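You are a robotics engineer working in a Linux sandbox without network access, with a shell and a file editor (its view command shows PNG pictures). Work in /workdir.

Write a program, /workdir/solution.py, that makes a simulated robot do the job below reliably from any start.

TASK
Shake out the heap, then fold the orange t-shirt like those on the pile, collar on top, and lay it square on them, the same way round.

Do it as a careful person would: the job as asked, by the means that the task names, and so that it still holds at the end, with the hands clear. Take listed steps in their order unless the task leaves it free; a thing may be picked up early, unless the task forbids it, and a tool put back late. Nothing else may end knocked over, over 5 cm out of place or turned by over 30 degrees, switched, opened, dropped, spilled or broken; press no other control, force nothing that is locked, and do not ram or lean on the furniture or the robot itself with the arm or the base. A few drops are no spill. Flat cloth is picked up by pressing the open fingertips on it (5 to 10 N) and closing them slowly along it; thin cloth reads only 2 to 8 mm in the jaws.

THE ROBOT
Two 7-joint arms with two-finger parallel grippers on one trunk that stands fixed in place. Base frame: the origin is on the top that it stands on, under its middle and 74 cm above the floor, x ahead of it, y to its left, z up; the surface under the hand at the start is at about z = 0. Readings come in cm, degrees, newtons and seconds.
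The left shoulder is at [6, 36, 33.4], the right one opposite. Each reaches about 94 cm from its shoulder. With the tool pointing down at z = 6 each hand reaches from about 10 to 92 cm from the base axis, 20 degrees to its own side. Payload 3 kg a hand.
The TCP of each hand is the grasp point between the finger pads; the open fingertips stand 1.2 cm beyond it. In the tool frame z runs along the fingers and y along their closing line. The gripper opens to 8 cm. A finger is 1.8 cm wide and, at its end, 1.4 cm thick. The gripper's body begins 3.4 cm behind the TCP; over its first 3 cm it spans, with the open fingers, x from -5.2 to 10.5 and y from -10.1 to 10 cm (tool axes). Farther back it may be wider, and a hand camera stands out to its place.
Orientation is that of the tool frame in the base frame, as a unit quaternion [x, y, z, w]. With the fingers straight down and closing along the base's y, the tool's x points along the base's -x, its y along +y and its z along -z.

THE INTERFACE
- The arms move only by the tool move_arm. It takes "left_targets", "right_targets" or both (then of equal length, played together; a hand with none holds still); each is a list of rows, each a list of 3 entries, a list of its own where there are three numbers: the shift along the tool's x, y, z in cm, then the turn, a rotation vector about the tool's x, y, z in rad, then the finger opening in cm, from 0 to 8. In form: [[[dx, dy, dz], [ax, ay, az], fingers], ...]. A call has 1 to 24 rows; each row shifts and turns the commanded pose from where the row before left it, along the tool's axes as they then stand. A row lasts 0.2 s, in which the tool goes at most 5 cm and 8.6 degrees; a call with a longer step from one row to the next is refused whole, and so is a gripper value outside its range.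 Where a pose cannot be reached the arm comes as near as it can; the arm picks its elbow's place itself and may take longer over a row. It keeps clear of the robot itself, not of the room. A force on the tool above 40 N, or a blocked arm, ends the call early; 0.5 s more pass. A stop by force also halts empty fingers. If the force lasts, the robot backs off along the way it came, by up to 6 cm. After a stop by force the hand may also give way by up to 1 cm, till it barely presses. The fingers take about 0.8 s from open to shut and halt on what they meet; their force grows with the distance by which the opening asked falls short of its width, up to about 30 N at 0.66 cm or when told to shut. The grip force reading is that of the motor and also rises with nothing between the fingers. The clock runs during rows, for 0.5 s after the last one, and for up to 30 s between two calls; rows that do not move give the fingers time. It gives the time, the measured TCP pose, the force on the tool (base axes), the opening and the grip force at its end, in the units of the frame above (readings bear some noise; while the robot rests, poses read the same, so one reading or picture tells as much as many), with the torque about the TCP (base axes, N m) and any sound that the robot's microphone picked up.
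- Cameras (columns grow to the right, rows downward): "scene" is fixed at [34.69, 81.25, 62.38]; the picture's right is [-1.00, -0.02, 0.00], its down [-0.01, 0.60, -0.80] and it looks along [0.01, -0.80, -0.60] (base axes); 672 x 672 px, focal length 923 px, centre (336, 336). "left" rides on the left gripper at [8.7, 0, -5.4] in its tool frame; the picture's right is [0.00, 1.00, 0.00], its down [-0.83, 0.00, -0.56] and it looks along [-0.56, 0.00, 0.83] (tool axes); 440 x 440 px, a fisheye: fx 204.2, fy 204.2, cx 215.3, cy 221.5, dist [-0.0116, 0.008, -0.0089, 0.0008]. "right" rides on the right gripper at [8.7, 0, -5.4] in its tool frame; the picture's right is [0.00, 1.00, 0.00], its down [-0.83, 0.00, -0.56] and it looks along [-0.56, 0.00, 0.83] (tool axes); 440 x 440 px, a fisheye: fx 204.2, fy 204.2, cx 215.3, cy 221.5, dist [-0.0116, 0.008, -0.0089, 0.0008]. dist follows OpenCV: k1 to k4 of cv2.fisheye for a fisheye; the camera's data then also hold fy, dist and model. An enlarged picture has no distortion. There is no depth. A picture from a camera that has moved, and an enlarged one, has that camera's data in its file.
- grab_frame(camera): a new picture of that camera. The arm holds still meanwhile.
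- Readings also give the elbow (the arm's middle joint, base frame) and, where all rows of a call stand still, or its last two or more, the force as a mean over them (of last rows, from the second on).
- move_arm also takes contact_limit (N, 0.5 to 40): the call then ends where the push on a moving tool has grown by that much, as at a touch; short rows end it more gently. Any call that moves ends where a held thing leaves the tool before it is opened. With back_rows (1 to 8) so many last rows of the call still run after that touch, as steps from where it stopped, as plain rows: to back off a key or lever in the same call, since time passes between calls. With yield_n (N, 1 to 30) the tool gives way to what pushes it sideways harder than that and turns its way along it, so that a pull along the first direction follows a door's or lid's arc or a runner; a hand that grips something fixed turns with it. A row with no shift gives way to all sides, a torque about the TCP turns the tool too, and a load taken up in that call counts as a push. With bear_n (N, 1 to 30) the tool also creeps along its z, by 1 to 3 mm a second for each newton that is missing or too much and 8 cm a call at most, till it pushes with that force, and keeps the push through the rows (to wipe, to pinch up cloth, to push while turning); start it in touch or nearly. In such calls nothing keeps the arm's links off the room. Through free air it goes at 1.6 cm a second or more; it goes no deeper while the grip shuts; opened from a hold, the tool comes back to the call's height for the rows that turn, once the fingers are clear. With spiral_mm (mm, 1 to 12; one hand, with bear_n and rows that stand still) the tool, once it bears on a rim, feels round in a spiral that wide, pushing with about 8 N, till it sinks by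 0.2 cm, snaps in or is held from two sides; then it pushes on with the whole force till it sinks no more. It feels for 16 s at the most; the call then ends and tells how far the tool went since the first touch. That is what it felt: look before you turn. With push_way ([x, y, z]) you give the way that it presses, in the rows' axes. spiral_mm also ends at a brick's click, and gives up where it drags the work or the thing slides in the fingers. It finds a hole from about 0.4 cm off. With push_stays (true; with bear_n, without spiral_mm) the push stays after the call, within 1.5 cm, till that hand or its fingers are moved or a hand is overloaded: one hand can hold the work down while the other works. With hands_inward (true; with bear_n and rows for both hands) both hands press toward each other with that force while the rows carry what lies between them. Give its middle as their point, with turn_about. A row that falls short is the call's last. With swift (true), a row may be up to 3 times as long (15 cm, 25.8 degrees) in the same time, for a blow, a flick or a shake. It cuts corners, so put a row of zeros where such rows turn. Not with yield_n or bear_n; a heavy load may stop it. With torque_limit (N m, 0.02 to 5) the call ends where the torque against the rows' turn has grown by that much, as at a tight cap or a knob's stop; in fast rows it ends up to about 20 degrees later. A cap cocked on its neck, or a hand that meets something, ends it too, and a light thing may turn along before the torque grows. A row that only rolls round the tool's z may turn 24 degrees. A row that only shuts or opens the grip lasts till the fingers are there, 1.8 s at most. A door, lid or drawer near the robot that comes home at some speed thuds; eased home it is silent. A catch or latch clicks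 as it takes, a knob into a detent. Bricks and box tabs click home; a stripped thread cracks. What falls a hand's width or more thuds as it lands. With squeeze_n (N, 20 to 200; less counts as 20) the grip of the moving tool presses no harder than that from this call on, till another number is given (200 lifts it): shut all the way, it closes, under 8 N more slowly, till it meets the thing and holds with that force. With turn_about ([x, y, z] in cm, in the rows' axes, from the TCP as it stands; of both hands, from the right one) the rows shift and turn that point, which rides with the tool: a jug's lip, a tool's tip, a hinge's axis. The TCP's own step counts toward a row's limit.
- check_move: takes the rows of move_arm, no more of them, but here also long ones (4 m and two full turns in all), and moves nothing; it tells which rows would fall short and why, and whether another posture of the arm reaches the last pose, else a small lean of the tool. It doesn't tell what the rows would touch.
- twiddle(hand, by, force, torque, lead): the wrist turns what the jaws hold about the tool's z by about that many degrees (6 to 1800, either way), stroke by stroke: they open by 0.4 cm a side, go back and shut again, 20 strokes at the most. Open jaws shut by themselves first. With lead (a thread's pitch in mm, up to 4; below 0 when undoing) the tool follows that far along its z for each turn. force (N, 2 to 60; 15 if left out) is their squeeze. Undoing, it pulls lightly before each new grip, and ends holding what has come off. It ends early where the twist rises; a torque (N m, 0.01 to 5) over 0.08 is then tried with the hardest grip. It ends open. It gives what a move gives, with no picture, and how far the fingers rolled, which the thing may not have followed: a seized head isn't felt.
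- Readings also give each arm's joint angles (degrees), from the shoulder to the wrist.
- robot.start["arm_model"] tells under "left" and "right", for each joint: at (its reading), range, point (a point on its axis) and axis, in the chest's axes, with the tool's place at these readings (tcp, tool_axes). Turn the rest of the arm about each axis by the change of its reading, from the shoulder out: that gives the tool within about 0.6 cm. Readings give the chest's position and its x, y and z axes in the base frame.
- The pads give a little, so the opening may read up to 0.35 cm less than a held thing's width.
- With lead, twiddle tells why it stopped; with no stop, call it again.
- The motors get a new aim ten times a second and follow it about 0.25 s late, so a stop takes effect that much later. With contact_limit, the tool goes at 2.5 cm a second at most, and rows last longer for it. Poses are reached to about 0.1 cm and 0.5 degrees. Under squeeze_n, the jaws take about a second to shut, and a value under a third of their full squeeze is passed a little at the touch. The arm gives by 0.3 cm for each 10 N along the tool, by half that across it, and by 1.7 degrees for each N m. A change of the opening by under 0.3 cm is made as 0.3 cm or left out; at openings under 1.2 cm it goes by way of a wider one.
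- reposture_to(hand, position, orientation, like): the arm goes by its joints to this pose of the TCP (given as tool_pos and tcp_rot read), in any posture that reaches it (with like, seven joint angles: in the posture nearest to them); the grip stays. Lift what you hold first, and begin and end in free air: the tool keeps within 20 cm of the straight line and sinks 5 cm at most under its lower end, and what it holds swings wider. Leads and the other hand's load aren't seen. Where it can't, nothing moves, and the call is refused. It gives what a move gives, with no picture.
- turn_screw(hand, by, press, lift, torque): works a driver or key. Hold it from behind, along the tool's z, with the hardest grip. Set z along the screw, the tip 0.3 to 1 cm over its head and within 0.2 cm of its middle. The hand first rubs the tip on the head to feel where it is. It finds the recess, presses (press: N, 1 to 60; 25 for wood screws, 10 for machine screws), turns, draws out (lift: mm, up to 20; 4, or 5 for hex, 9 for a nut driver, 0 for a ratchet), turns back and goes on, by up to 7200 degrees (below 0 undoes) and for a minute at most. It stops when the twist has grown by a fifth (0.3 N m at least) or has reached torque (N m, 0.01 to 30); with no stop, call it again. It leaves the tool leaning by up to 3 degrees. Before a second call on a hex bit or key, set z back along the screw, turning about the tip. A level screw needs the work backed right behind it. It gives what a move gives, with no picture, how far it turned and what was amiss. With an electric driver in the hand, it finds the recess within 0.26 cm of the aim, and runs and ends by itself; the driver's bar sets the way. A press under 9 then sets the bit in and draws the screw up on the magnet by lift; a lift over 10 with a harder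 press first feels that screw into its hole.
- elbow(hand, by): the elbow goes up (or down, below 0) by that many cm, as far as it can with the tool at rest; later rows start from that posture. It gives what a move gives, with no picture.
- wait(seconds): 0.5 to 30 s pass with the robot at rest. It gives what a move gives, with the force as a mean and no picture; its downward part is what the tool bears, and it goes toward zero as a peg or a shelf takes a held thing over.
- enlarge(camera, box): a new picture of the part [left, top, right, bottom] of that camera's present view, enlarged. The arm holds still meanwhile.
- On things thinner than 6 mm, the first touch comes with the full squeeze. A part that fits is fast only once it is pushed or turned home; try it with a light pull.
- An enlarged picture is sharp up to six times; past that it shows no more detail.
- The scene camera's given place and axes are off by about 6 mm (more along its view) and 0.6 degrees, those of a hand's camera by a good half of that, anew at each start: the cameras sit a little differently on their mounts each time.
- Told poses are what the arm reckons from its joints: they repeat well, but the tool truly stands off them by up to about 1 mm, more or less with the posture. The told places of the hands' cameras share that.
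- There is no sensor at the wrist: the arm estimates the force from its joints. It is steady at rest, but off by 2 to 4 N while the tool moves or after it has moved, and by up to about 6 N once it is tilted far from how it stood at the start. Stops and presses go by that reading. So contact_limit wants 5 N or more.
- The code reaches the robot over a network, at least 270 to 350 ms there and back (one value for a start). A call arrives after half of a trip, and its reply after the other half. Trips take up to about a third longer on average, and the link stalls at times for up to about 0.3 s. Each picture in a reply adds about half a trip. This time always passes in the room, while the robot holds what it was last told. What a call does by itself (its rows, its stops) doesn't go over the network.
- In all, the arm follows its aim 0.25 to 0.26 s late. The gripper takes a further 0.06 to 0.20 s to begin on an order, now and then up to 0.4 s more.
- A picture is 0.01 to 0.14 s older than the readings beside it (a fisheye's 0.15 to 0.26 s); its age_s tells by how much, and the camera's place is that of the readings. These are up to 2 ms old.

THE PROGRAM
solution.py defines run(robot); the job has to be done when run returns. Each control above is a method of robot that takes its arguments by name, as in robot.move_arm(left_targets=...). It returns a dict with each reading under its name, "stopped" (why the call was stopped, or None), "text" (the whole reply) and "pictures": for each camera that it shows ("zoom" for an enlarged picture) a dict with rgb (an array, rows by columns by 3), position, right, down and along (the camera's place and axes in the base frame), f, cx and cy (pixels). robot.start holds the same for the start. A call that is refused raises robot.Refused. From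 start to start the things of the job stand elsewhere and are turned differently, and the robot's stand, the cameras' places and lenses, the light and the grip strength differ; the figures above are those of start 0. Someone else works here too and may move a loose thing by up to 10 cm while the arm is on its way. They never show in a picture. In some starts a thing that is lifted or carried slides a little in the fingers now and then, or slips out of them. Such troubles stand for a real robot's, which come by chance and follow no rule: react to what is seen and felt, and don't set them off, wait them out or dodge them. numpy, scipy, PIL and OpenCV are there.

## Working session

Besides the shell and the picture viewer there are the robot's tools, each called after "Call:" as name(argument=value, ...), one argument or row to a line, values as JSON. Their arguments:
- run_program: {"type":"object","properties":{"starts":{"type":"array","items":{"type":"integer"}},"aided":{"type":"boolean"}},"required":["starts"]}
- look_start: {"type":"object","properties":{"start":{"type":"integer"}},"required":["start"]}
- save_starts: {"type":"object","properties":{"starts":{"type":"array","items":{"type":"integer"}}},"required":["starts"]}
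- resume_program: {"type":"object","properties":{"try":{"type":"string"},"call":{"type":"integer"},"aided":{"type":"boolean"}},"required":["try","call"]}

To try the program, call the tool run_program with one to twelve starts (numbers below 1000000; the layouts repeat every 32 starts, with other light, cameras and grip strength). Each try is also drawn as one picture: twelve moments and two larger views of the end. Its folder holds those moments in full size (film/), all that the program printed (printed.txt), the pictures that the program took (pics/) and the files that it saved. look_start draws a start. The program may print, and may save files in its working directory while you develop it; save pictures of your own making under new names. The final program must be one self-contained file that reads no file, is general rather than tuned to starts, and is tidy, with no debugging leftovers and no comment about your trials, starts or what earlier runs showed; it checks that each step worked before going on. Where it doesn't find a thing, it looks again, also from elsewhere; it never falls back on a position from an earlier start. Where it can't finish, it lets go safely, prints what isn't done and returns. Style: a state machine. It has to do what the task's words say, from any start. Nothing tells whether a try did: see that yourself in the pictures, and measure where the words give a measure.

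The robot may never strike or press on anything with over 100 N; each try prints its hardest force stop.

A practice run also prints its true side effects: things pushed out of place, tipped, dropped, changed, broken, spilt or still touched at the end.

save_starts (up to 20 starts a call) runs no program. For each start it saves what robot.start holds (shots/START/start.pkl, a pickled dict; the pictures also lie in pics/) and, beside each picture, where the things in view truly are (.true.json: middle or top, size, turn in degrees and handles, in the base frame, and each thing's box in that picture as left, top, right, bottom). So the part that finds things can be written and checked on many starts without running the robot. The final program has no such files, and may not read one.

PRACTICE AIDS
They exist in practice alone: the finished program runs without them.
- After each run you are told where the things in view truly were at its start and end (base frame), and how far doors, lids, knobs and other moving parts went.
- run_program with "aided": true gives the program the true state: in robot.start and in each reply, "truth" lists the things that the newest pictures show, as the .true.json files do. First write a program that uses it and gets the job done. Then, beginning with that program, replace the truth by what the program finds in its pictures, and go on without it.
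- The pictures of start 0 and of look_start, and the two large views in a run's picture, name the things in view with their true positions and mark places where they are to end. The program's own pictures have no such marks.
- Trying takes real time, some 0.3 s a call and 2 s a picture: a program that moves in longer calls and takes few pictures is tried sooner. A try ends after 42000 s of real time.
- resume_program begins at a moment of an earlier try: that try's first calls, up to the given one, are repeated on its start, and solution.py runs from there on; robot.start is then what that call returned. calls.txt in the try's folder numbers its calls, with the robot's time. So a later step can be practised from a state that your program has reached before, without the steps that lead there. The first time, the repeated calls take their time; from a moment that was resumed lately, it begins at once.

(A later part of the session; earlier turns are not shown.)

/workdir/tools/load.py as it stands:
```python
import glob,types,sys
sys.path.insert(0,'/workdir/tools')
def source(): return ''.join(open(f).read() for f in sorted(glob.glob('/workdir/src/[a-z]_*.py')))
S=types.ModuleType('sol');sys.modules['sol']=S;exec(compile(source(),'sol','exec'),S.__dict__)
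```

Call:
run_program(
  starts=[580,581,582,583,584,585,586,587,588,589,590,591],
  aided=false,
)

```text
start 580: the program ran to its end; ended at 287 s after 120 calls; force stops 0; side effects: none; picture: runs/034_start580/film.png
truly, at the start (base frame, cm): orange t-shirt middle [48.4, 32.6, 3.2], its own corners (two of the hem, then the upper outer ends) [[39.8, 30.9, 0.2], [47.2, 32.9, 0.1], [53.1, 22.6, 0.1], [42.5, 39.8, 0.1]], the middle of its top edge [57.3, 29.8, 0.2], 20% lying open
truly, at the end (base frame, cm): orange t-shirt middle [41.3, -37.6, 5.8], its own corners (two of the hem, then the upper outer ends) [[49.2, -36.5, 4.9], [48.2, -42.6, 4.3], [43.7, -43.9, 7.0], [45.0, -32.6, 5.3]], the middle of its top edge [52.3, -40.4, 4.3], 25% lying open; folded teal t-shirt middle [42.1, -37.2, 3.1], turned -100.0 degrees; folded white t-shirt middle [41.9, -37.3, 1.0], turned -103.0 degrees; flowerpot middle [48.0, -59.5, 4.5], turned 180.0 degrees; yellow peg middle [35.5, -55.5, 0.8], turned -10.0 degrees
The shirt lies folded on the pile.

start 581: the program ran to its end; ended at 299 s after 130 calls; force stops 0; side effects: none; picture: runs/034_start581/film.png
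truly, at the start (base frame, cm): orange t-shirt middle [33.2, 31.4, 3.2], its own corners (two of the hem, then the upper outer ends) [[25.0, 28.4, 0.2], [32.0, 31.5, 0.1], [39.3, 22.3, 0.1], [26.3, 37.7, 0.1]], the middle of its top edge [42.4, 30.0, 0.2], 20% lying open
truly, at the end (base frame, cm): orange t-shirt middle [36.9, -43.9, 5.7], its own corners (two of the hem, then the upper outer ends) [[47.0, -42.0, 5.0], [45.1, -48.3, 5.4], [37.3, -45.0, 5.5], [40.0, -38.5, 5.5]], the middle of its top edge [47.3, -44.9, 4.4], 26% lying open; folded teal t-shirt middle [37.4, -44.1, 3.1], turned -99.0 degrees; folded white t-shirt middle [37.3, -44.3, 1.0], turned -101.0 degrees; flowerpot middle [43.0, -64.5, 4.5], turned 180.0 degrees; yellow peg middle [30.5, -60.5, 0.8], turned -10.0 degrees; pink peg middle [31.0, -67.5, 0.8], turned 10.0 degrees
The shirt lies folded on the pile.

start 582: the program ran to its end; ended at 291 s after 132 calls; force stops 0; side effects: none; picture: runs/034_start582/film.png
truly, at the start (base frame, cm): orange t-shirt middle [55.6, 32.2, 3.2], its own corners (two of the hem, then the upper outer ends) [[46.8, 32.3, 0.2], [54.4, 32.8, 0.1], [58.1, 21.5, 0.1], [51.3, 40.6, 0.1]], the middle of its top edge [63.7, 27.7, 0.2], 21% lying open
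truly, at the end (base frame, cm): orange t-shirt middle [34.5, -46.1, 5.8], its own corners (two of the hem, then the upper outer ends) [[42.2, -41.6, 4.7], [43.5, -48.7, 4.5], [36.3, -47.1, 4.9], [38.3, -40.5, 6.1]], the middle of its top edge [45.6, -44.6, 4.3], 26% lying open; folded teal t-shirt middle [35.5, -45.3, 3.1], turned -78.0 degrees; folded white t-shirt middle [35.4, -44.3, 1.0], turned -80.0 degrees; yellow peg middle [40.5, -60.5, 0.8], turned -10.0 degrees; flowerpot middle [53.0, -64.5, 4.5], turned -180.0 degrees; pink peg middle [41.0, -67.5, 0.8], turned 10.0 degrees
The shirt lies folded on the pile.

start 583: the program ran to its end; ended at 335 s after 138 calls; force stops 0; side effects: none; picture: runs/034_start583/film.png
truly, at the start (base frame, cm): orange t-shirt middle [44.8, 46.2, 3.2], its own corners (two of the hem, then the upper outer ends) [[36.1, 45.4, 0.2], [43.7, 46.6, 0.1], [48.4, 35.8, 0.1], [39.7, 54.0, 0.1]], the middle of its top edge [53.4, 42.5, 0.2], 21% lying open
truly, at the end (base frame, cm): orange t-shirt middle [42.6, -33.3, 5.8], its own corners (two of the hem, then the upper outer ends) [[52.2, -32.1, 4.9], [48.5, -40.4, 6.3], [45.7, -37.2, 6.1], [44.0, -28.0, 5.2]], the middle of its top edge [54.0, -33.1, 4.2], 25% lying open; folded teal t-shirt middle [42.3, -34.1, 3.1], turned -104.0 degrees; folded white t-shirt middle [42.2, -33.9, 1.0], turned -106.0 degrees; flowerpot middle [43.0, -54.5, 4.5], turned -180.0 degrees; yellow peg middle [30.5, -50.5, 0.8], turned -10.0 degrees
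The shirt lies folded on the pile.

start 584: the program ran to its end; ended at 281 s after 124 calls; force stops 0; side effects: none; picture: runs/034_start584/film.png
truly, at the start (base frame, cm): orange t-shirt middle [42.3, 37.8, 3.2], its own corners (two of the hem, then the upper outer ends) [[33.8, 35.8, 0.2], [41.1, 38.0, 0.1], [47.3, 28.0, 0.1], [36.1, 44.9, 0.1]], the middle of its top edge [51.2, 35.3, 0.2], 21% lying open
truly, at the end (base frame, cm): orange t-shirt middle [28.4, -36.4, 5.6], its own corners (two of the hem, then the upper outer ends) [[35.8, -28.2, 4.9], [37.1, -36.9, 5.4], [30.6, -40.0, 5.6], [30.9, -37.5, 7.3]], the middle of its top edge [38.1, -29.8, 4.3], 27% lying open; folded teal t-shirt middle [30.9, -36.0, 3.1], turned -71.0 degrees; folded white t-shirt middle [30.7, -35.4, 1.0], turned -74.0 degrees; yellow peg middle [35.5, -55.5, 0.8], turned -10.0 degrees; flowerpot middle [48.0, -59.5, 4.5], turned 180.0 degrees
The shirt lies folded on the pile.

start 585: the program ran to its end; ended at 324 s after 132 calls; force stops 0; side effects: none; picture: runs/034_start585/film.png
truly, at the start (base frame, cm): orange t-shirt middle [30.5, 31.9, 3.2], its own corners (two of the hem, then the upper outer ends) [[22.9, 27.6, 0.2], [29.3, 31.8, 0.1], [38.0, 23.9, 0.1], [22.6, 37.0, 0.1]], the middle of its top edge [39.8, 32.0, 0.2], 21% lying open
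truly, at the end (base frame, cm): orange t-shirt middle [29.5, -42.1, 5.8], its own corners (two of the hem, then the upper outer ends) [[34.1, -35.4, 4.5], [38.7, -41.5, 4.6], [37.9, -46.8, 5.2], [32.9, -39.0, 5.4]], the middle of its top edge [38.6, -35.4, 4.3], 25% lying open; folded teal t-shirt middle [30.8, -42.1, 3.1], turned -70.0 degrees; folded white t-shirt middle [30.6, -41.7, 1.0], turned -72.0 degrees; flowerpot middle [33.0, -64.5, 4.5], turned 180.0 degrees; yellow peg middle [20.5, -60.5, 0.8], turned -10.0 degrees
stack: the hands have no room to take the shirt there
stack: the hands have no room to take the shirt there
The shirt lies folded on the pile.

start 586: the program ran to its end; ended at 363 s after 153 calls; force stops 0; side effects: none; picture: runs/034_start586/film.png
truly, at the start (base frame, cm): orange t-shirt middle [31.2, 38.5, 3.2], its own corners (two of the hem, then the upper outer ends) [[22.8, 35.8, 0.2], [29.9, 38.6, 0.1], [37.0, 29.2, 0.1], [24.5, 45.0, 0.1]], the middle of its top edge [40.3, 36.8, 0.2], 20% lying open
truly, at the end (base frame, cm): orange t-shirt middle [32.2, -35.9, 5.6], its own corners (two of the hem, then the upper outer ends) [[41.3, -28.0, 5.8], [45.2, -38.4, 5.6], [36.2, -39.2, 5.7], [31.5, -30.7, 5.1]], the middle of its top edge [41.5, -31.9, 5.7], 26% lying open; folded teal t-shirt middle [33.1, -36.6, 3.1], turned -71.0 degrees; folded white t-shirt middle [32.9, -36.0, 1.0], turned -74.0 degrees; flowerpot middle [38.0, -59.5, 4.5], turned 180.0 degrees; yellow peg middle [25.5, -55.5, 0.8], turned -10.0 degrees
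The shirt lies folded on the pile.

start 587: the program ran to its end; ended at 1009 s after 401 calls; force stops 0; side effects: none; picture: runs/034_start587/film.png
truly, at the start (base frame, cm): orange t-shirt middle [30.1, 30.4, 3.2], its own corners (two of the hem, then the upper outer ends) [[21.6, 32.3, 0.2], [29.1, 31.1, 0.1], [30.3, 19.4, 0.1], [27.7, 39.4, 0.1]], the middle of its top edge [37.1, 24.3, 0.2], 21% lying open
truly, at the end (base frame, cm): orange t-shirt middle [23.0, -0.1, 1.3], its own corners (two of the hem, then the upper outer ends) [[22.6, 23.2, 0.2], [27.0, 6.3, 2.5], [22.6, -21.2, 0.7], [33.7, 8.5, 0.1]], the middle of its top edge [24.1, -13.9, 0.2], 41% lying open; folded teal t-shirt middle [28.6, -42.2, 3.1], turned -117.0 degrees; folded white t-shirt middle [28.5, -41.3, 1.0], turned -120.0 degrees
fold_side: stopped in row 18 (left hand): the arm was blocked (arm near the other arm); the commanded pose is now the measured one
inspect_sides: a hand did not get to its place
fold_side: a hand did not get to its place
fold_side: the left hand has no room for its next move
Not done: the shirt is not folded or laid on the pile.

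start 588: the program ran to its end; ended at 448 s after 190 calls; force stops 1, the hardest at 47 N; side effects: none; picture: runs/034_start588/film.png
truly, at the start (base frame, cm): orange t-shirt middle [48.2, 23.1, 3.2], its own corners (two of the hem, then the upper outer ends) [[39.7, 25.1, 0.2], [47.2, 23.9, 0.1], [48.4, 12.1, 0.1], [45.9, 32.2, 0.1]], the middle of its top edge [55.2, 16.9, 0.2], 21% lying open
truly, at the end (base frame, cm): orange t-shirt middle [45.8, -46.9, 5.6], its own corners (two of the hem, then the upper outer ends) [[53.5, -42.2, 4.6], [54.1, -52.4, 4.5], [48.8, -52.4, 6.1], [49.8, -41.4, 5.5]], the middle of its top edge [57.7, -45.7, 4.3], 27% lying open; folded teal t-shirt middle [47.0, -46.6, 3.1], turned -83.0 degrees; folded white t-shirt middle [47.0, -45.8, 1.0], turned -85.0 degrees; flowerpot middle [53.0, -64.5, 4.5], turned -180.0 degrees; yellow peg middle [40.5, -60.5, 0.8], turned -10.0 degrees; pink peg middle [41.0, -67.5, 0.8], turned 10.0 degrees
shake_open: stopped in row 3 (right hand): the force on the tool passed its limit at 47 N (the readings are from after the stop); the commanded pose is now the measured one
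The shirt lies folded on the pile.

start 589: the program ran to its end; ended at 276 s after 114 calls; force stops 0; side effects: none; picture: runs/034_start589/film.png
truly, at the start (base frame, cm): orange t-shirt middle [36.2, 32.4, 3.2], its own corners (two of the hem, then the upper outer ends) [[29.0, 27.4, 0.2], [35.0, 32.1, 0.1], [44.4, 25.1, 0.1], [27.9, 36.7, 0.1]], the middle of its top edge [45.4, 33.3, 0.2], 21% lying open
truly, at the end (base frame, cm): orange t-shirt middle [36.2, -35.5, 6.0], its own corners (two of the hem, then the upper outer ends) [[41.1, -29.6, 5.1], [43.5, -41.6, 4.5], [36.6, -36.5, 6.6], [41.3, -33.1, 4.6]], the middle of its top edge [48.5, -34.5, 4.3], 27% lying open; folded teal t-shirt middle [38.0, -35.0, 3.1], turned -82.0 degrees; folded white t-shirt middle [38.0, -34.1, 1.0], turned -84.0 degrees; flowerpot middle [43.0, -64.5, 4.5], turned 180.0 degrees
The shirt lies folded on the pile.

start 590: the program ran to its end; ended at 290 s after 116 calls; force stops 0; side effects: none; picture: runs/034_start590/film.png
truly, at the start (base frame, cm): orange t-shirt middle [52.2, 40.0, 3.2], its own corners (two of the hem, then the upper outer ends) [[43.6, 38.2, 0.2], [51.0, 40.2, 0.1], [57.0, 30.1, 0.1], [46.3, 47.2, 0.1]], the middle of its top edge [61.1, 37.3, 0.2], 21% lying open
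truly, at the end (base frame, cm): orange t-shirt middle [39.9, -28.4, 5.6], its own corners (two of the hem, then the upper outer ends) [[52.6, -30.4, 4.7], [47.1, -35.4, 5.5], [37.3, -30.6, 5.4], [43.1, -25.6, 5.4]], the middle of its top edge [48.4, -35.0, 4.9], 25% lying open; folded teal t-shirt middle [41.0, -29.4, 3.1], turned -122.0 degrees; folded white t-shirt middle [40.9, -28.6, 1.0], turned -124.0 degrees; yellow peg middle [40.5, -50.5, 0.8], turned -10.0 degrees; flowerpot middle [53.0, -54.5, 4.5], turned 180.0 degrees
The shirt lies folded on the pile.

start 591: the program ran to its end; ended at 305 s after 128 calls; force stops 0; side effects: none; picture: runs/034_start591/film.png
truly, at the start (base frame, cm): orange t-shirt middle [52.2, 29.9, 3.2], its own corners (two of the hem, then the upper outer ends) [[44.0, 27.0, 0.2], [51.0, 30.0, 0.1], [58.2, 20.7, 0.1], [45.4, 36.3, 0.1]], the middle of its top edge [61.4, 28.4, 0.2], 21% lying open
truly, at the end (base frame, cm): orange t-shirt middle [38.2, -40.8, 6.0], its own corners (two of the hem, then the upper outer ends) [[45.2, -34.2, 4.9], [44.6, -40.3, 6.0], [43.1, -43.6, 8.3], [35.7, -34.5, 5.1]], the middle of its top edge [47.6, -34.9, 4.3], 24% lying open; folded teal t-shirt middle [38.7, -40.7, 3.1], turned -62.0 degrees; folded white t-shirt middle [38.3, -40.8, 1.0], turned -64.0 degrees; yellow peg middle [40.5, -60.5, 0.8], turned -10.0 degrees; flowerpot middle [53.0, -64.5, 4.5], turned 180.0 degrees
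The shirt lies folded on the pile.
```

```bash
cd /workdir
cat >> tools/piles.txt <<'EOF'
4 42.1 -37.2 -100
5 37.4 -44.1 -99
6 35.5 -45.3 -78
7 42.3 -34.1 -104
8 30.9 -36.0 -71
9 30.8 -42.1 -70
10 33.1 -36.6 -71
11 28.6 -42.2 -117
EOF
python3 tools/fin2.py 034 580 581 582 583 584 585 586 588 589 590 591
```

```text
580 beyond pile box (collar,fold,left,right) [-0.3 -0.8 -1.1  0.0] LxW 21.8 17.8 box 21.6 16.9 off [ 0.3 -0.4] turn -2.1 out 0.5 collar -0.6
581 beyond pile box (collar,fold,left,right) [-0.2 -1.4 -0.1 -0.2] LxW 21.3 18.6 box 21.0 17.9 off [ 0.6  0.0] turn 0.9 out 0.4 collar False
582 beyond pile box (collar,fold,left,right) [-0.7 -0.6 -1.5  0.9] LxW 21.6 18.3 box 21.4 17.7 off [-0.0 -1.1] turn -0.4 out 0.3 collar -0.4
583 beyond pile box (collar,fold,left,right) [ 0.6 -1.1  0.3 -0.3] LxW 22.5 18.8 box 21.1 17.3 off [ 1.0  0.0] turn 7.5 out 0.7 collar False
584 beyond pile box (collar,fold,left,right) [-1.0  1.1  1.1  0.2] LxW 23.0 20.2 box 22.6 18.1 off [-1.3  1.1] turn 6.5 out 0.7 collar 1.3
585 beyond pile box (collar,fold,left,right) [ 0.1 -0.7  0.8 -0.9] LxW 22.3 18.7 box 21.2 16.5 off [ 0.5  0.9] turn 9.8 out 0.4 collar 1.2
586 beyond pile box (collar,fold,left,right) [ 0.0 -1.5  1.5 -0.9] LxW 21.4 19.5 box 21.0 18.1 off [ 0.8  1.2] turn 2.1 out 0.7 collar False
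588 beyond pile box (collar,fold,left,right) [ 0.2 -0.0 -0.0  0.6] LxW 23.1 19.5 box 22.8 18.1 off [ 0.0 -0.2] turn -2.2 out 0.7 collar 0.0
589 beyond pile box (collar,fold,left,right) [-0.3  1.3 -0.6  0.7] LxW 23.9 19.0 box 23.4 18.2 off [-0.7 -0.9] turn -1.8 out 0.7 collar False
590 beyond pile box (collar,fold,left,right) [-1.7  0.0  0.4 -1.3] LxW 21.2 18.0 box 20.9 16.7 off [-0.7  0.7] turn 0.3 out 0.8 collar False
591 beyond pile box (collar,fold,left,right) [-0.4 -0.7 -0.0 -0.7] LxW 21.8 18.2 box 21.5 16.8 off [ 0.3  0.6] turn 3.4 out 0.4 collar -0.1
```

View /workdir/viz/a.png

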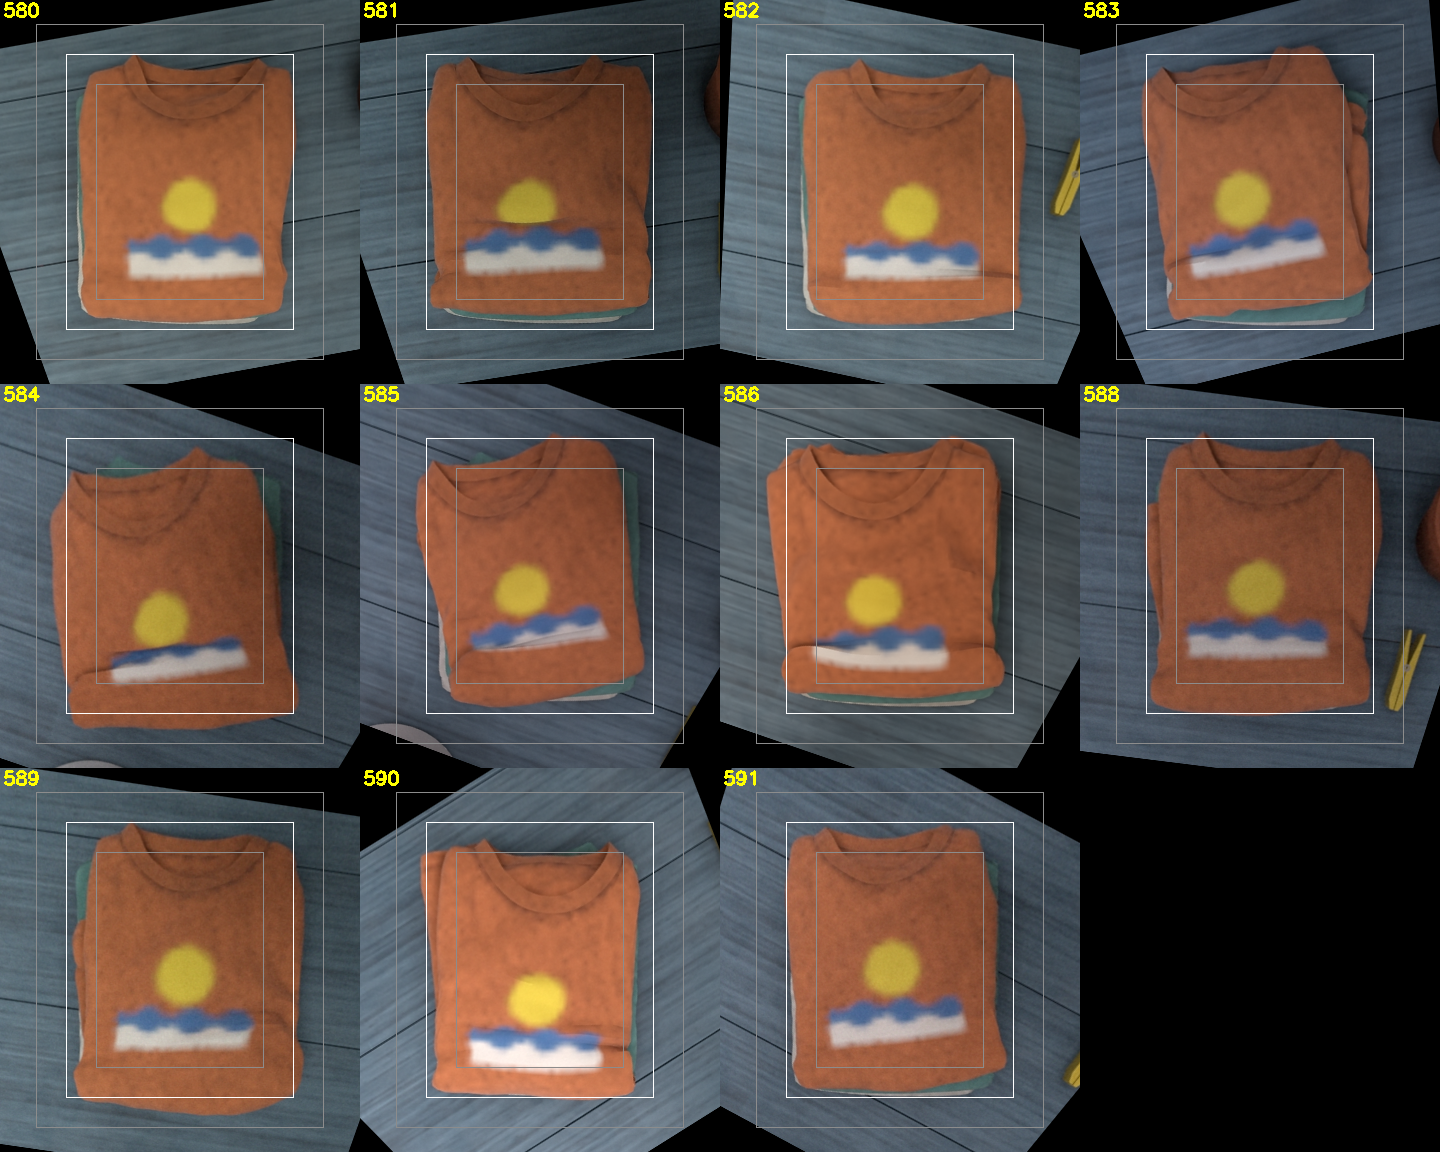

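```bash
cd /workdir; cat tools/pk3.py; python3 tools/chk2.py 034 | cut -c1-170; python3 tools/t_check.py 029 030 031 2>&1 | cut -c1-190
```

```text
import sys,glob,pickle,numpy as np,re
sys.path.insert(0,'/workdir/tools')
from replan import job_at,S
np.set_printoptions(precision=1,suppress=True,linewidth=200)
def parse(l):
    m=re.findall(r'[LR]\(([-\d.,]+)\) g([\d.]+)',l)
    return int(l.split()[0]),np.array([[float(x) for x in a.split(',')] for a,_ in m]),np.array([float(g) for _,g in m])
for run in sys.argv[1:]:
  for d in sorted(glob.glob(f'/workdir/runs/{run}_start*')):
    P=pickle.load(open(d+'/pics.pkl','rb')); calls=sorted(int(f.split('state')[1][:-4]) for f in glob.glob(d+'/state*.pkl'))
    LG=[parse(l) for l in open(d+'/log.txt') if ' stack move_arm' in l]
    Z=[p for p in P if p['tag'] in('inspect_packet','check') and p['zoom']]
    for p,q in zip(Z,Z[1:]):
        lg=[x for x in LG if p['call']<x[0]<q['call']]
        held=[x for x in lg if x[2].max()<1.4]
        if len(held)<3 or q['tag']!='check': continue
        job,st=job_at(d.split('/')[-1],max(c for c in calls if c<q['call'])); pile=job.room.pile; b=job.packet; sp=job.spread
        t=[t for t in p['truth'] or [] if t['name'].startswith('orange')][0]; t2=[t for t in q['truth'] or [] if t['name'].startswith('orange')][0]
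        g=b.local(held[0][1].mean(0))[0]; n=b.local(np.array(t['neck']))[0]
        rel=pile.local(held[-1][1].mean(0))[0]; far=pile.local(held[-2][1].mean(0))[0]
        shirt=job.orange_things(q['cam'],q,5.2)[0]; c=S.box_around(shirt,pile.forward); o=pile.local(c.centre)[0]; n2=pile.local(np.array(t2['neck']))[0]
        print(d[-3:],p['tag'][:5],'L %.1f nf_est %.1f nf %.1f bite %.1f gap %.2f | far %.1f z %.1f rel %.1f z %.1f | back %.1f (%.1f) front %.1f neck %.1f rel-neck %.1f  far-neck %.1f L2 %.1f  pred %.1f'%(b.length,sp.local(b.place(-b.length/2,0))[0],n+b.length/2,g+b.length/2,held[-1][2].mean(),far,held[-2][1][:,2].mean(),rel,held[-1][1][:,2].mean(),o-c.length/2,o-c.length/2-rel,o+c.length/2,n2,n2-rel,far-n2,c.length,0))
580 150 LW 21.8 17.0 sizes [-0.1 -0.8] off [ 0.4 -0.4] edges [ 0.5  0.7] teal 0.0 excess 0.5 turn -3.2 sun [ 0.1 -0.5] collar -0.4
581 163 LW 21.1 18.0 sizes [-0.9 -0.1] off [ 0.7  0.2] edges [ 1.1  0.3] teal 0.0 excess 0.4 turn -0.8 sun [ 0.1  1.1] collar False
582 163 LW 21.5 17.8 sizes [ 0.1  0.3] off [ 0.1 -0.8] edges [ 0.2  0.9] teal 0.0 excess 0.3 turn -2.8 sun [-0.1  0.3] collar -0.5
583 170 LW 21.1 17.5 sizes [-0.7 -0.5] off [ 1.3  0.7] edges [ 1.7  1.0] teal 0.0 excess 0.7 turn 5.4 sun [ 0.3  1.6] collar False
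584 156 LW 22.7 18.2 sizes [ 0.1 -0.4] off [-0.8  1.2] edges [ 0.9  1.4] teal 0.0 excess 0.7 turn 5.0 sun [-1.4  0.8] collar 1.4
585 161 LW 21.2 16.5 sizes [-0.4 -1.2] off [ 0.3  0.9] edges [ 0.5  1.4] teal 0.0 excess 0.5 turn 8.4 sun [ 0.2  0.9] collar 1.2
585 163 LW 21.2 16.5 sizes [-0.5 -1.1] off [ 0.3  0.9] edges [ 0.5  1.4] teal 0.0 excess 0.5 turn 8.4 sun [ 0.3  0.9] collar 1.2
585 165 LW 21.2 16.6 sizes [-0.4 -1.1] off [ 0.3  0.9] edges [ 0.5  1.4] teal 0.0 excess 0.4 turn 7.6 sun [ 0.2  0.9] collar False
586 188 LW 21.0 18.2 sizes [-1.2 -0.1] off [ 0.7  1.1] edges [ 1.3  1.2] teal 0.0 excess 0.7 turn 0.4 sun [-0.9  1.1] collar False
588 229 LW 22.9 18.2 sizes [ 1.1  0.1] off [ 0.4  0.1] edges [ 0.9  0.2] teal 0.0 excess 0.7 turn -3.4 sun [-0.2  0.6] collar 0.1
589 144 LW 23.5 18.2 sizes [ 1.0 -0.2] off [-0.2 -0.4] edges [ 0.7  0.5] teal 0.0 excess 0.7 turn -3.7 sun [ 0.1  0.5] collar False
590 146 LW 21.1 16.8 sizes [-0.8 -1.2] off [-0.2  0.5] edges [ 0.6  1.1] teal 0.0 excess 0.8 turn -2.0 sun [-0.9 -0.3] collar False
591 161 LW 21.6 16.9 sizes [-0.5 -1.2] off [ 0.8  0.4] edges [ 1.0  1.0] teal 0.0 excess 0.4 turn 1.7 sun [ 0.6  0.1] collar 0.0
tart480 92 LW 22.3 17.4 sizes [ 0.2 -0.8] off [0.3 1.3] edges [0.4 1.7] teal 0.0 excess 0.4 turn -1.8 sun [0.6 1.1] collar 0.9 top 8.2
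tart483 96 LW 20.9 17.0 sizes [-1.  -0.8] off [ 0.1 -0.3] edges [0.6 0.7] teal 0.0 excess 0.6 turn 0.2 sun [-0.1  0.3] collar 0.1 top 8.3
tart490 106 LW 21.8 18.1 sizes [0.  0.2] off [-0.   0.4] edges [0.  0.5] teal 0.0 excess 0.9 turn 2.4 sun [-0.3  0.4] collar -0.5 top 8.1
tart492 109 LW 23.4 18.3 sizes [ 1.  -0.1] off [ 0.2 -0.5] edges [0.7 0.5] teal 0.0 excess 0.3 turn -1.2 sun [-0.9  1.1] collar 1.4 top 7.8
tart496 109 LW 21.7 17.1 sizes [-0.3 -0.9] off [-1.2  0.3] edges [1.4 0.7] teal 0.5 excess 0.7 turn -2.2 sun [-1.8  0.9] collar -0.7 top 8.2
tart497 107 LW 20.7 17.6 sizes [-0.9 -0. ] off [-0.2  0.3] edges [0.7 0.3] teal 0.0 excess 1.1 turn -2.8 sun [-1.   0.8] collar -1.0 top 8.1
tart498 135 LW 21.2 18.0 sizes [-0.7 -0.1] off [-1.   0.9] edges [1.3 0.9] teal 0.0 excess 0.8 turn -5.2 sun [-0.8  1. ] collar 0.5 top 8.1
tart498 155 LW 21.4 17.6 sizes [-0.6 -0.4] off [-1.3  0.8] edges [1.6 1. ] teal 2.2 excess 0.2 turn -0.0 sun [-1.   1.8] collar 0.6 top 7.5
tart502 109 LW 22.6 18.6 sizes [0.6 0.5] off [0.3 0.3] edges [0.7 0.5] teal 0.0 excess 0.7 turn -0.5 sun [-1.6  1.6] collar 2.8 top 7.6
tart510 138 LW 21.2 19.9 sizes [-1.2  1.5] off [-0.2 -1.3] edges [0.8 2.1] teal 0.0 excess 1.6 turn -6.6 sun [-0.3 -2. ] collar -1.9 top 8.7
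tart512 95 LW 22.5 18.1 sizes [ 0.  -0.2] off [-0.4  0.9] edges [0.4 1. ] teal 0.0 excess 0.8 turn -0.2 sun [ 0.2 -0.5] collar -1.1 top 8.2
tart513 101 LW 21.0 16.3 sizes [-0.8 -1.4] off [-2.2  0.2] edges [2.6 0.9] teal 2.3 excess 0.9 turn -6.1 sun [-0.5  0.5] collar False top 8.1
tart513 116 LW 20.6 17.5 sizes [-1.2 -0.3] off [ 2.5 -0.1] edges [3.1 0.3] teal 2.7 excess 0.7 turn -0.4 sun [-1.6  0.7] collar -0.5 top 8.6
tart514 115 LW 23.0 18.1 sizes [ 0.8 -0. ] off [0.6 0.6] edges [1.  0.6] teal 0.0 excess 0.5 turn -3.3 sun [-0.3  1.3] collar 1.2 top 8.0
tart515 98 LW 22.2 17.6 sizes [ 0.3 -0.2] off [ 0.3 -0.6] edges [0.5 0.7] teal 0.0 excess 0.8 turn 1.6 sun [-0.4 -0.1] collar False top 8.6
tart516 100 LW 20.8 17.7 sizes [-1.2 -0.3] off [-2.1  0.2] edges [2.7 0.4] teal 2.1 excess 0.6 turn -3.0 sun [-0.4  0. ] collar -0.8 top 8.2
tart516 116 LW 21.4 17.8 sizes [-0.6 -0.2] off [ 2.  -0.2] edges [2.3 0.3] teal 1.9 excess 0.5 turn -3.9 sun [-1.3  0.4] collar False top 7.9
tart517 98 LW 21.9 18.8 sizes [-0.3  0.6] off [-0.9 -0.2] edges [1.  0.5] teal 0.0 excess 1.2 turn -4.0 sun [-0.5 -0.9] collar -2.1 top 8.0
tart518 103 LW 21.0 17.4 sizes [-1.  -0.7] off [-2.8  0.4] edges [3.3 0.7] teal 2.9 excess 0.8 turn 1.2 sun [-1.3  0.8] collar 0.8 top 8.1
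tart518 116 LW 21.0 17.3 sizes [-0.9 -0.8] off [-2.9  0.5] edges [3.4 0.9] teal 2.8 excess 0.8 turn 1.4 sun [-1.5  0.6] collar False top 8.2
tart518 129 LW 21.0 17.2 sizes [-1.  -0.9] off [-3.1  0.4] edges [3.6 0.8] teal 3.0 excess 0.7 turn 1.8 sun [-2.   0.6] collar 0.4 top 8.4
tart519 99 LW 21.9 17.3 sizes [-0.5 -1. ] off [ 0.6 -0.3] edges [0.8 0.8] teal 0.0 excess 0.6 turn 2.3 sun [0.2 0.3] collar False top 8.8
tart520 98 LW 21.8 17.3 sizes [-0.2 -0.7] off [-1.8 -0.5] edges [1.9 0.9] teal 1.6 excess 1.1 turn 3.0 sun [-0.9 -0.2] collar 0.5 top 8.0
tart521 158 LW 21.9 18.2 sizes [0.1 0.3] off [-1.1  1.3] edges [1.2 1.4] teal 0.0 excess 0.4 turn 8.7 sun [-0.8  1.4] collar 1.7 top 9.0
tart522 117 LW 21.7 16.9 sizes [-0.1 -0.9] off [-0.8  1.5] edges [0.9 1.9] teal 1.8 excess 0.5 turn 2.3 sun [-0.4  1.1] collar False top 8.2
tart524 114 LW 21.0 16.8 sizes [-0.8 -1.1] off [ 0.2 -0.6] edges [0.6 1.1] teal 0.0 excess 0.6 turn 0.7 sun [ 0.3 -0. ] collar False top 8.3
tart525 123 LW 21.5 18.1 sizes [-0.7 -0. ] off [-1.4 -0.4] edges [1.8 0.4] teal 1.2 excess 0.6 turn -5.4 sun [-0.2  0.9] collar 0.8 top 8.2
tart526 115 LW 21.0 16.9 sizes [-1.  -1.1] off [0. 0.] edges [0.5 0.6] teal 0.0 excess 1.0 turn -4.3 sun [-0.1  0.3] collar 0.0 top 8.5
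tart527 138 LW 22.9 18.5 sizes [0.5 0.1] off [ 0.9 -0.6] edges [1.1 0.7] teal 0.0 excess 1.1 turn -1.3 sun [-0.1 -0.4] collar False top 8.2
tart528 115 LW 20.6 17.5 sizes [-1.2 -0.4] off [ 0.5 -1. ] edges [1.1 1.2] teal 0.0 excess 0.3 turn -2.5 sun [-0.4 -0.7] collar False top 8.4
tart529 122 LW 22.1 16.7 sizes [-0.3 -1.6] off [0.4 0.7] edges [0.5 1.4] teal 0.0 excess 0.5 turn -2.5 sun [0.  1.1] collar 1.3 top 8.3
tart530 130 LW 22.1 17.7 sizes [ 0.4 -0.1] off [0.7 0.2] edges [0.9 0.3] teal 0.0 excess 0.8 turn 2.6 sun [-0.8  0.9] collar 1.5 top 8.1
tart533 120 LW 21.0 16.9 sizes [-0.9 -1. ] off [0.9 1.3] edges [1.4 1.8] teal 0.0 excess 0.7 turn 2.0 sun [0.4 0.2] collar 0.6 top 8.5
tart534 118 LW 21.9 17.7 sizes [-0.4 -0.5] off [ 1.  -0.1] edges [1.2 0.4] teal 0.0 excess 0.8 turn 1.8 sun [0.1 0. ] collar 0.3 top 8.3
tart555 198 LW 23.7 17.3 sizes [ 1.6 -0.8] off [ 0.  -1.9] edges [0.8 2.3] teal 2.6 excess 0.7 turn -3.9 sun [-0.6 -1. ] collar False top 8.0
```

```bash
cd /workdir && for s in 524 530; do grep " stack " runs/031_start$s/log.txt | cut -c1-250; done
```

```text
100 stack move_arm t=241.6 n=17 L(38.0,6.9,13.0) g6.6 F(1.5,0.7,1.2) J(59,4,-20,150,59,32,-101) R(38.4,-5.2,13.0) g5.9 F(-0.1,0.7,1.4) J(6,6,34,148,62,29,70)  
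101 stack reposture_to t=243.3 n=0 L(37.9,6.9,13.0) g6.6 F(0.1,0.5,-0.8) J(45,4,-6,150,58,31,-100) R(38.4,-5.3,13.0) g5.9 F(-0.2,0.9,1.3) J(6,6,34,148,62,29,69)  
102 stack reposture_to t=246.1 n=0 L(37.9,6.9,13.0) g6.6 F(0.1,0.5,-0.7) J(45,4,-6,150,58,31,-100) R(38.4,-5.3,12.9) g5.9 F(-0.7,1.1,1.4) J(32,6,8,148,65,32,68)  
103 stack move_arm t=248.1 n=5 L(38.5,8.3,3.9) g6.6 F(0.2,-0.4,0.5) J(41,20,-3,144,76,27,-121) R(39.1,-6.9,4.0) g5.9 F(-0.5,0.8,2.3) J(28,22,7,141,72,32,55)  
104 stack move_arm t=250.3 n=7 L(38.2,7.4,2.3) g6.56 F(-1.4,5.4,10.6) J(42,23,-1,142,81,25,-124) R(38.6,-6.0,2.4) g5.88 F(-1.0,-0.1,2.9) J(29,25,9,140,75,30,53)  
105 stack move_arm t=253.3 n=8 L(35.2,6.9,2.0) g0.88 F(1.2,0.4,2.8) J(42,22,2,145,86,24,-126) R(35.9,-5.7,2.3) g0.86 F(0.4,1.3,3.5) J(29,24,11,143,79,29,51)  
106 stack move_arm t=259.3 n=24 L(60.5,-38.1,28.5) g0.82 F(-0.8,-1.0,-2.5) J(53,61,2,53,6,13,-33) R(62.5,-51.1,28.4) g0.8 F(-0.1,2.1,0.5) J(-6,15,-17,106,29,72,46)  
107 stack reposture_to t=260.9 n=0 L(60.5,-38.1,28.4) g0.82 F(-0.5,-1.3,-0.9) J(53,61,1,53,6,13,-33) R(62.5,-51.0,28.5) g0.8 F(-0.6,1.0,0.7) J(-20,14,-2,107,25,71,48)  
108 stack move_arm t=264.6 n=13 L(39.9,-41.4,7.4) g0.82 F(1.3,-1.2,0.1) J(66,64,1,68,6,16,-20) R(41.8,-54.2,7.4) g0.8 F(0.1,1.5,2.5) J(-28,13,-4,146,42,39,12)  
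109 stack move_arm t=266.8 n=7 L(36.2,-39.5,11.0) g3.52 F(0.0,-0.3,-1.4) J(69,53,-1,83,9,12,-20) R(38.4,-56.6,11.5) g3.48 F(0.2,1.4,1.4) J(-31,4,-8,150,34,44,13)  
110 stack move_arm t=268.1 n=2 L(36.2,-39.5,17.1) g3.52 F(0.5,0.0,-0.9) J(72,48,-4,80,7,26,-17) R(38.5,-56.6,17.5) g3.48 F(0.5,0.6,1.5) J(-31,-5,-9,150,28,51,21)  
113 stack move_arm t=295.6 n=17 L(29.0,12.0,13.1) g6.59 F(0.7,1.1,1.0) J(84,-14,-47,167,46,26,-90) R(29.6,-0.0,12.9) g5.88 F(-0.2,-1.7,3.6) J(35,3,18,151,73,30,71)  
114 stack reposture_to t=298.1 n=0 L(29.0,12.1,13.1) g6.59 F(1.5,1.6,0.5) J(41,-10,-1,166,59,34,-98) R(29.6,-0.1,12.9) g5.88 F(-0.3,-1.6,3.6) J(35,3,18,151,73,30,71)  
115 stack reposture_to t=299.7 n=0 L(29.0,12.1,13.1) g6.59 F(1.7,1.7,0.5) J(41,-10,-1,166,59,34,-98) R(29.6,-0.0,13.0) g5.88 F(0.1,-0.2,2.4) J(50,3,2,151,74,31,70)  
116 stack move_arm t=301.7 n=5 L(29.5,13.2,4.0) g6.59 F(-1.5,1.8,1.8) J(43,12,-0,159,93,25,-133) R(30.4,-1.9,3.9) g5.88 F(-0.4,0.1,3.0) J(46,20,3,146,96,33,42)  
117 stack move_arm t=304.0 n=7 L(29.2,12.5,2.5) g6.59 F(-1.7,1.5,2.3) J(44,16,0,157,97,25,-137) R(30.0,-1.2,2.8) g5.88 F(-0.8,-1.7,3.6) J(46,22,4,145,98,33,41)  
118 stack move_arm t=307.0 n=8 L(26.1,11.8,2.1) g0.81 F(0.2,0.4,3.4) J(46,16,3,158,106,24,-141) R(27.2,-0.7,2.5) g0.67 F(0.7,-1.8,3.7) J(48,22,6,146,104,31,37)  
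119 stack move_arm t=313.0 n=24 L(45.6,-22.7,28.2) g0.78 F(-1.2,1.0,1.4) J(52,20,5,107,-29,29,-1) R(47.9,-35.2,28.4) g0.63 F(-1.6,-0.5,2.5) J(43,-39,-46,164,62,10,16)  
120 stack reposture_to t=314.9 n=0 L(45.7,-22.7,28.2) g0.78 F(-1.2,1.2,1.2) J(52,20,5,107,-29,29,-1) R(47.9,-35.2,28.4) g0.63 F(-2.1,-2.1,2.4) J(15,-28,-20,162,81,27,4)  
121 stack reposture_to t=316.6 n=0 L(45.7,-22.7,28.2) g0.78 F(-1.3,1.3,1.0) J(52,20,5,107,-29,29,-1) R(47.9,-35.2,28.4) g0.63 F(-1.7,-1.0,2.8) J(-2,-27,-3,162,86,34,3)  
122 stack move_arm t=320.6 n=15 L(25.3,-26.4,7.6) g0.78 F(0.0,1.5,1.7) J(57,37,15,111,-13,24,1) R(27.7,-39.0,7.4) g0.59 F(-0.1,-0.1,4.3) J(-15,5,-6,163,28,54,33)  
123 stack move_arm t=322.8 n=7 L(23.4,-26.7,8.2) g3.51 F(-0.3,-0.3,1.9) J(59,36,15,111,-13,25,2) R(25.0,-39.9,7.9) g3.48 F(1.2,0.4,3.1) J(-17,1,-9,167,25,54,32)  [('left hand out of reach, approached as far as the arm can', "row 6 (row 6: the arm wou
124 stack move_arm t=324.2 n=2 L(23.4,-26.6,14.3) g3.51 F(0.3,0.3,1.0) J(50,30,23,115,-3,25,-7) R(25.0,-39.9,13.9) g3.48 F(0.8,-0.7,3.2) J(-19,-7,-10,163,18,72,38)  
```

```bash
cd /workdir && ls && wc -l src/*.py solution.py && cmp solution.py solution_v12.py && echo same
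```

```text
pics
runs
shots
solution.py
solution_v11.py
solution_v12.py
src
src_v1
src_v10
src_v11
src_v12
src_v2
src_v3
src_v4
src_v5
src_v6
src_v7
src_v8
src_v8b
src_v9
start0
tools
viz
    78 src/a_base.py
   312 src/b_vision.py
   421 src/c_motion.py
   676 src/d_task.py
  1487 solution.py
  2974 total
same
```

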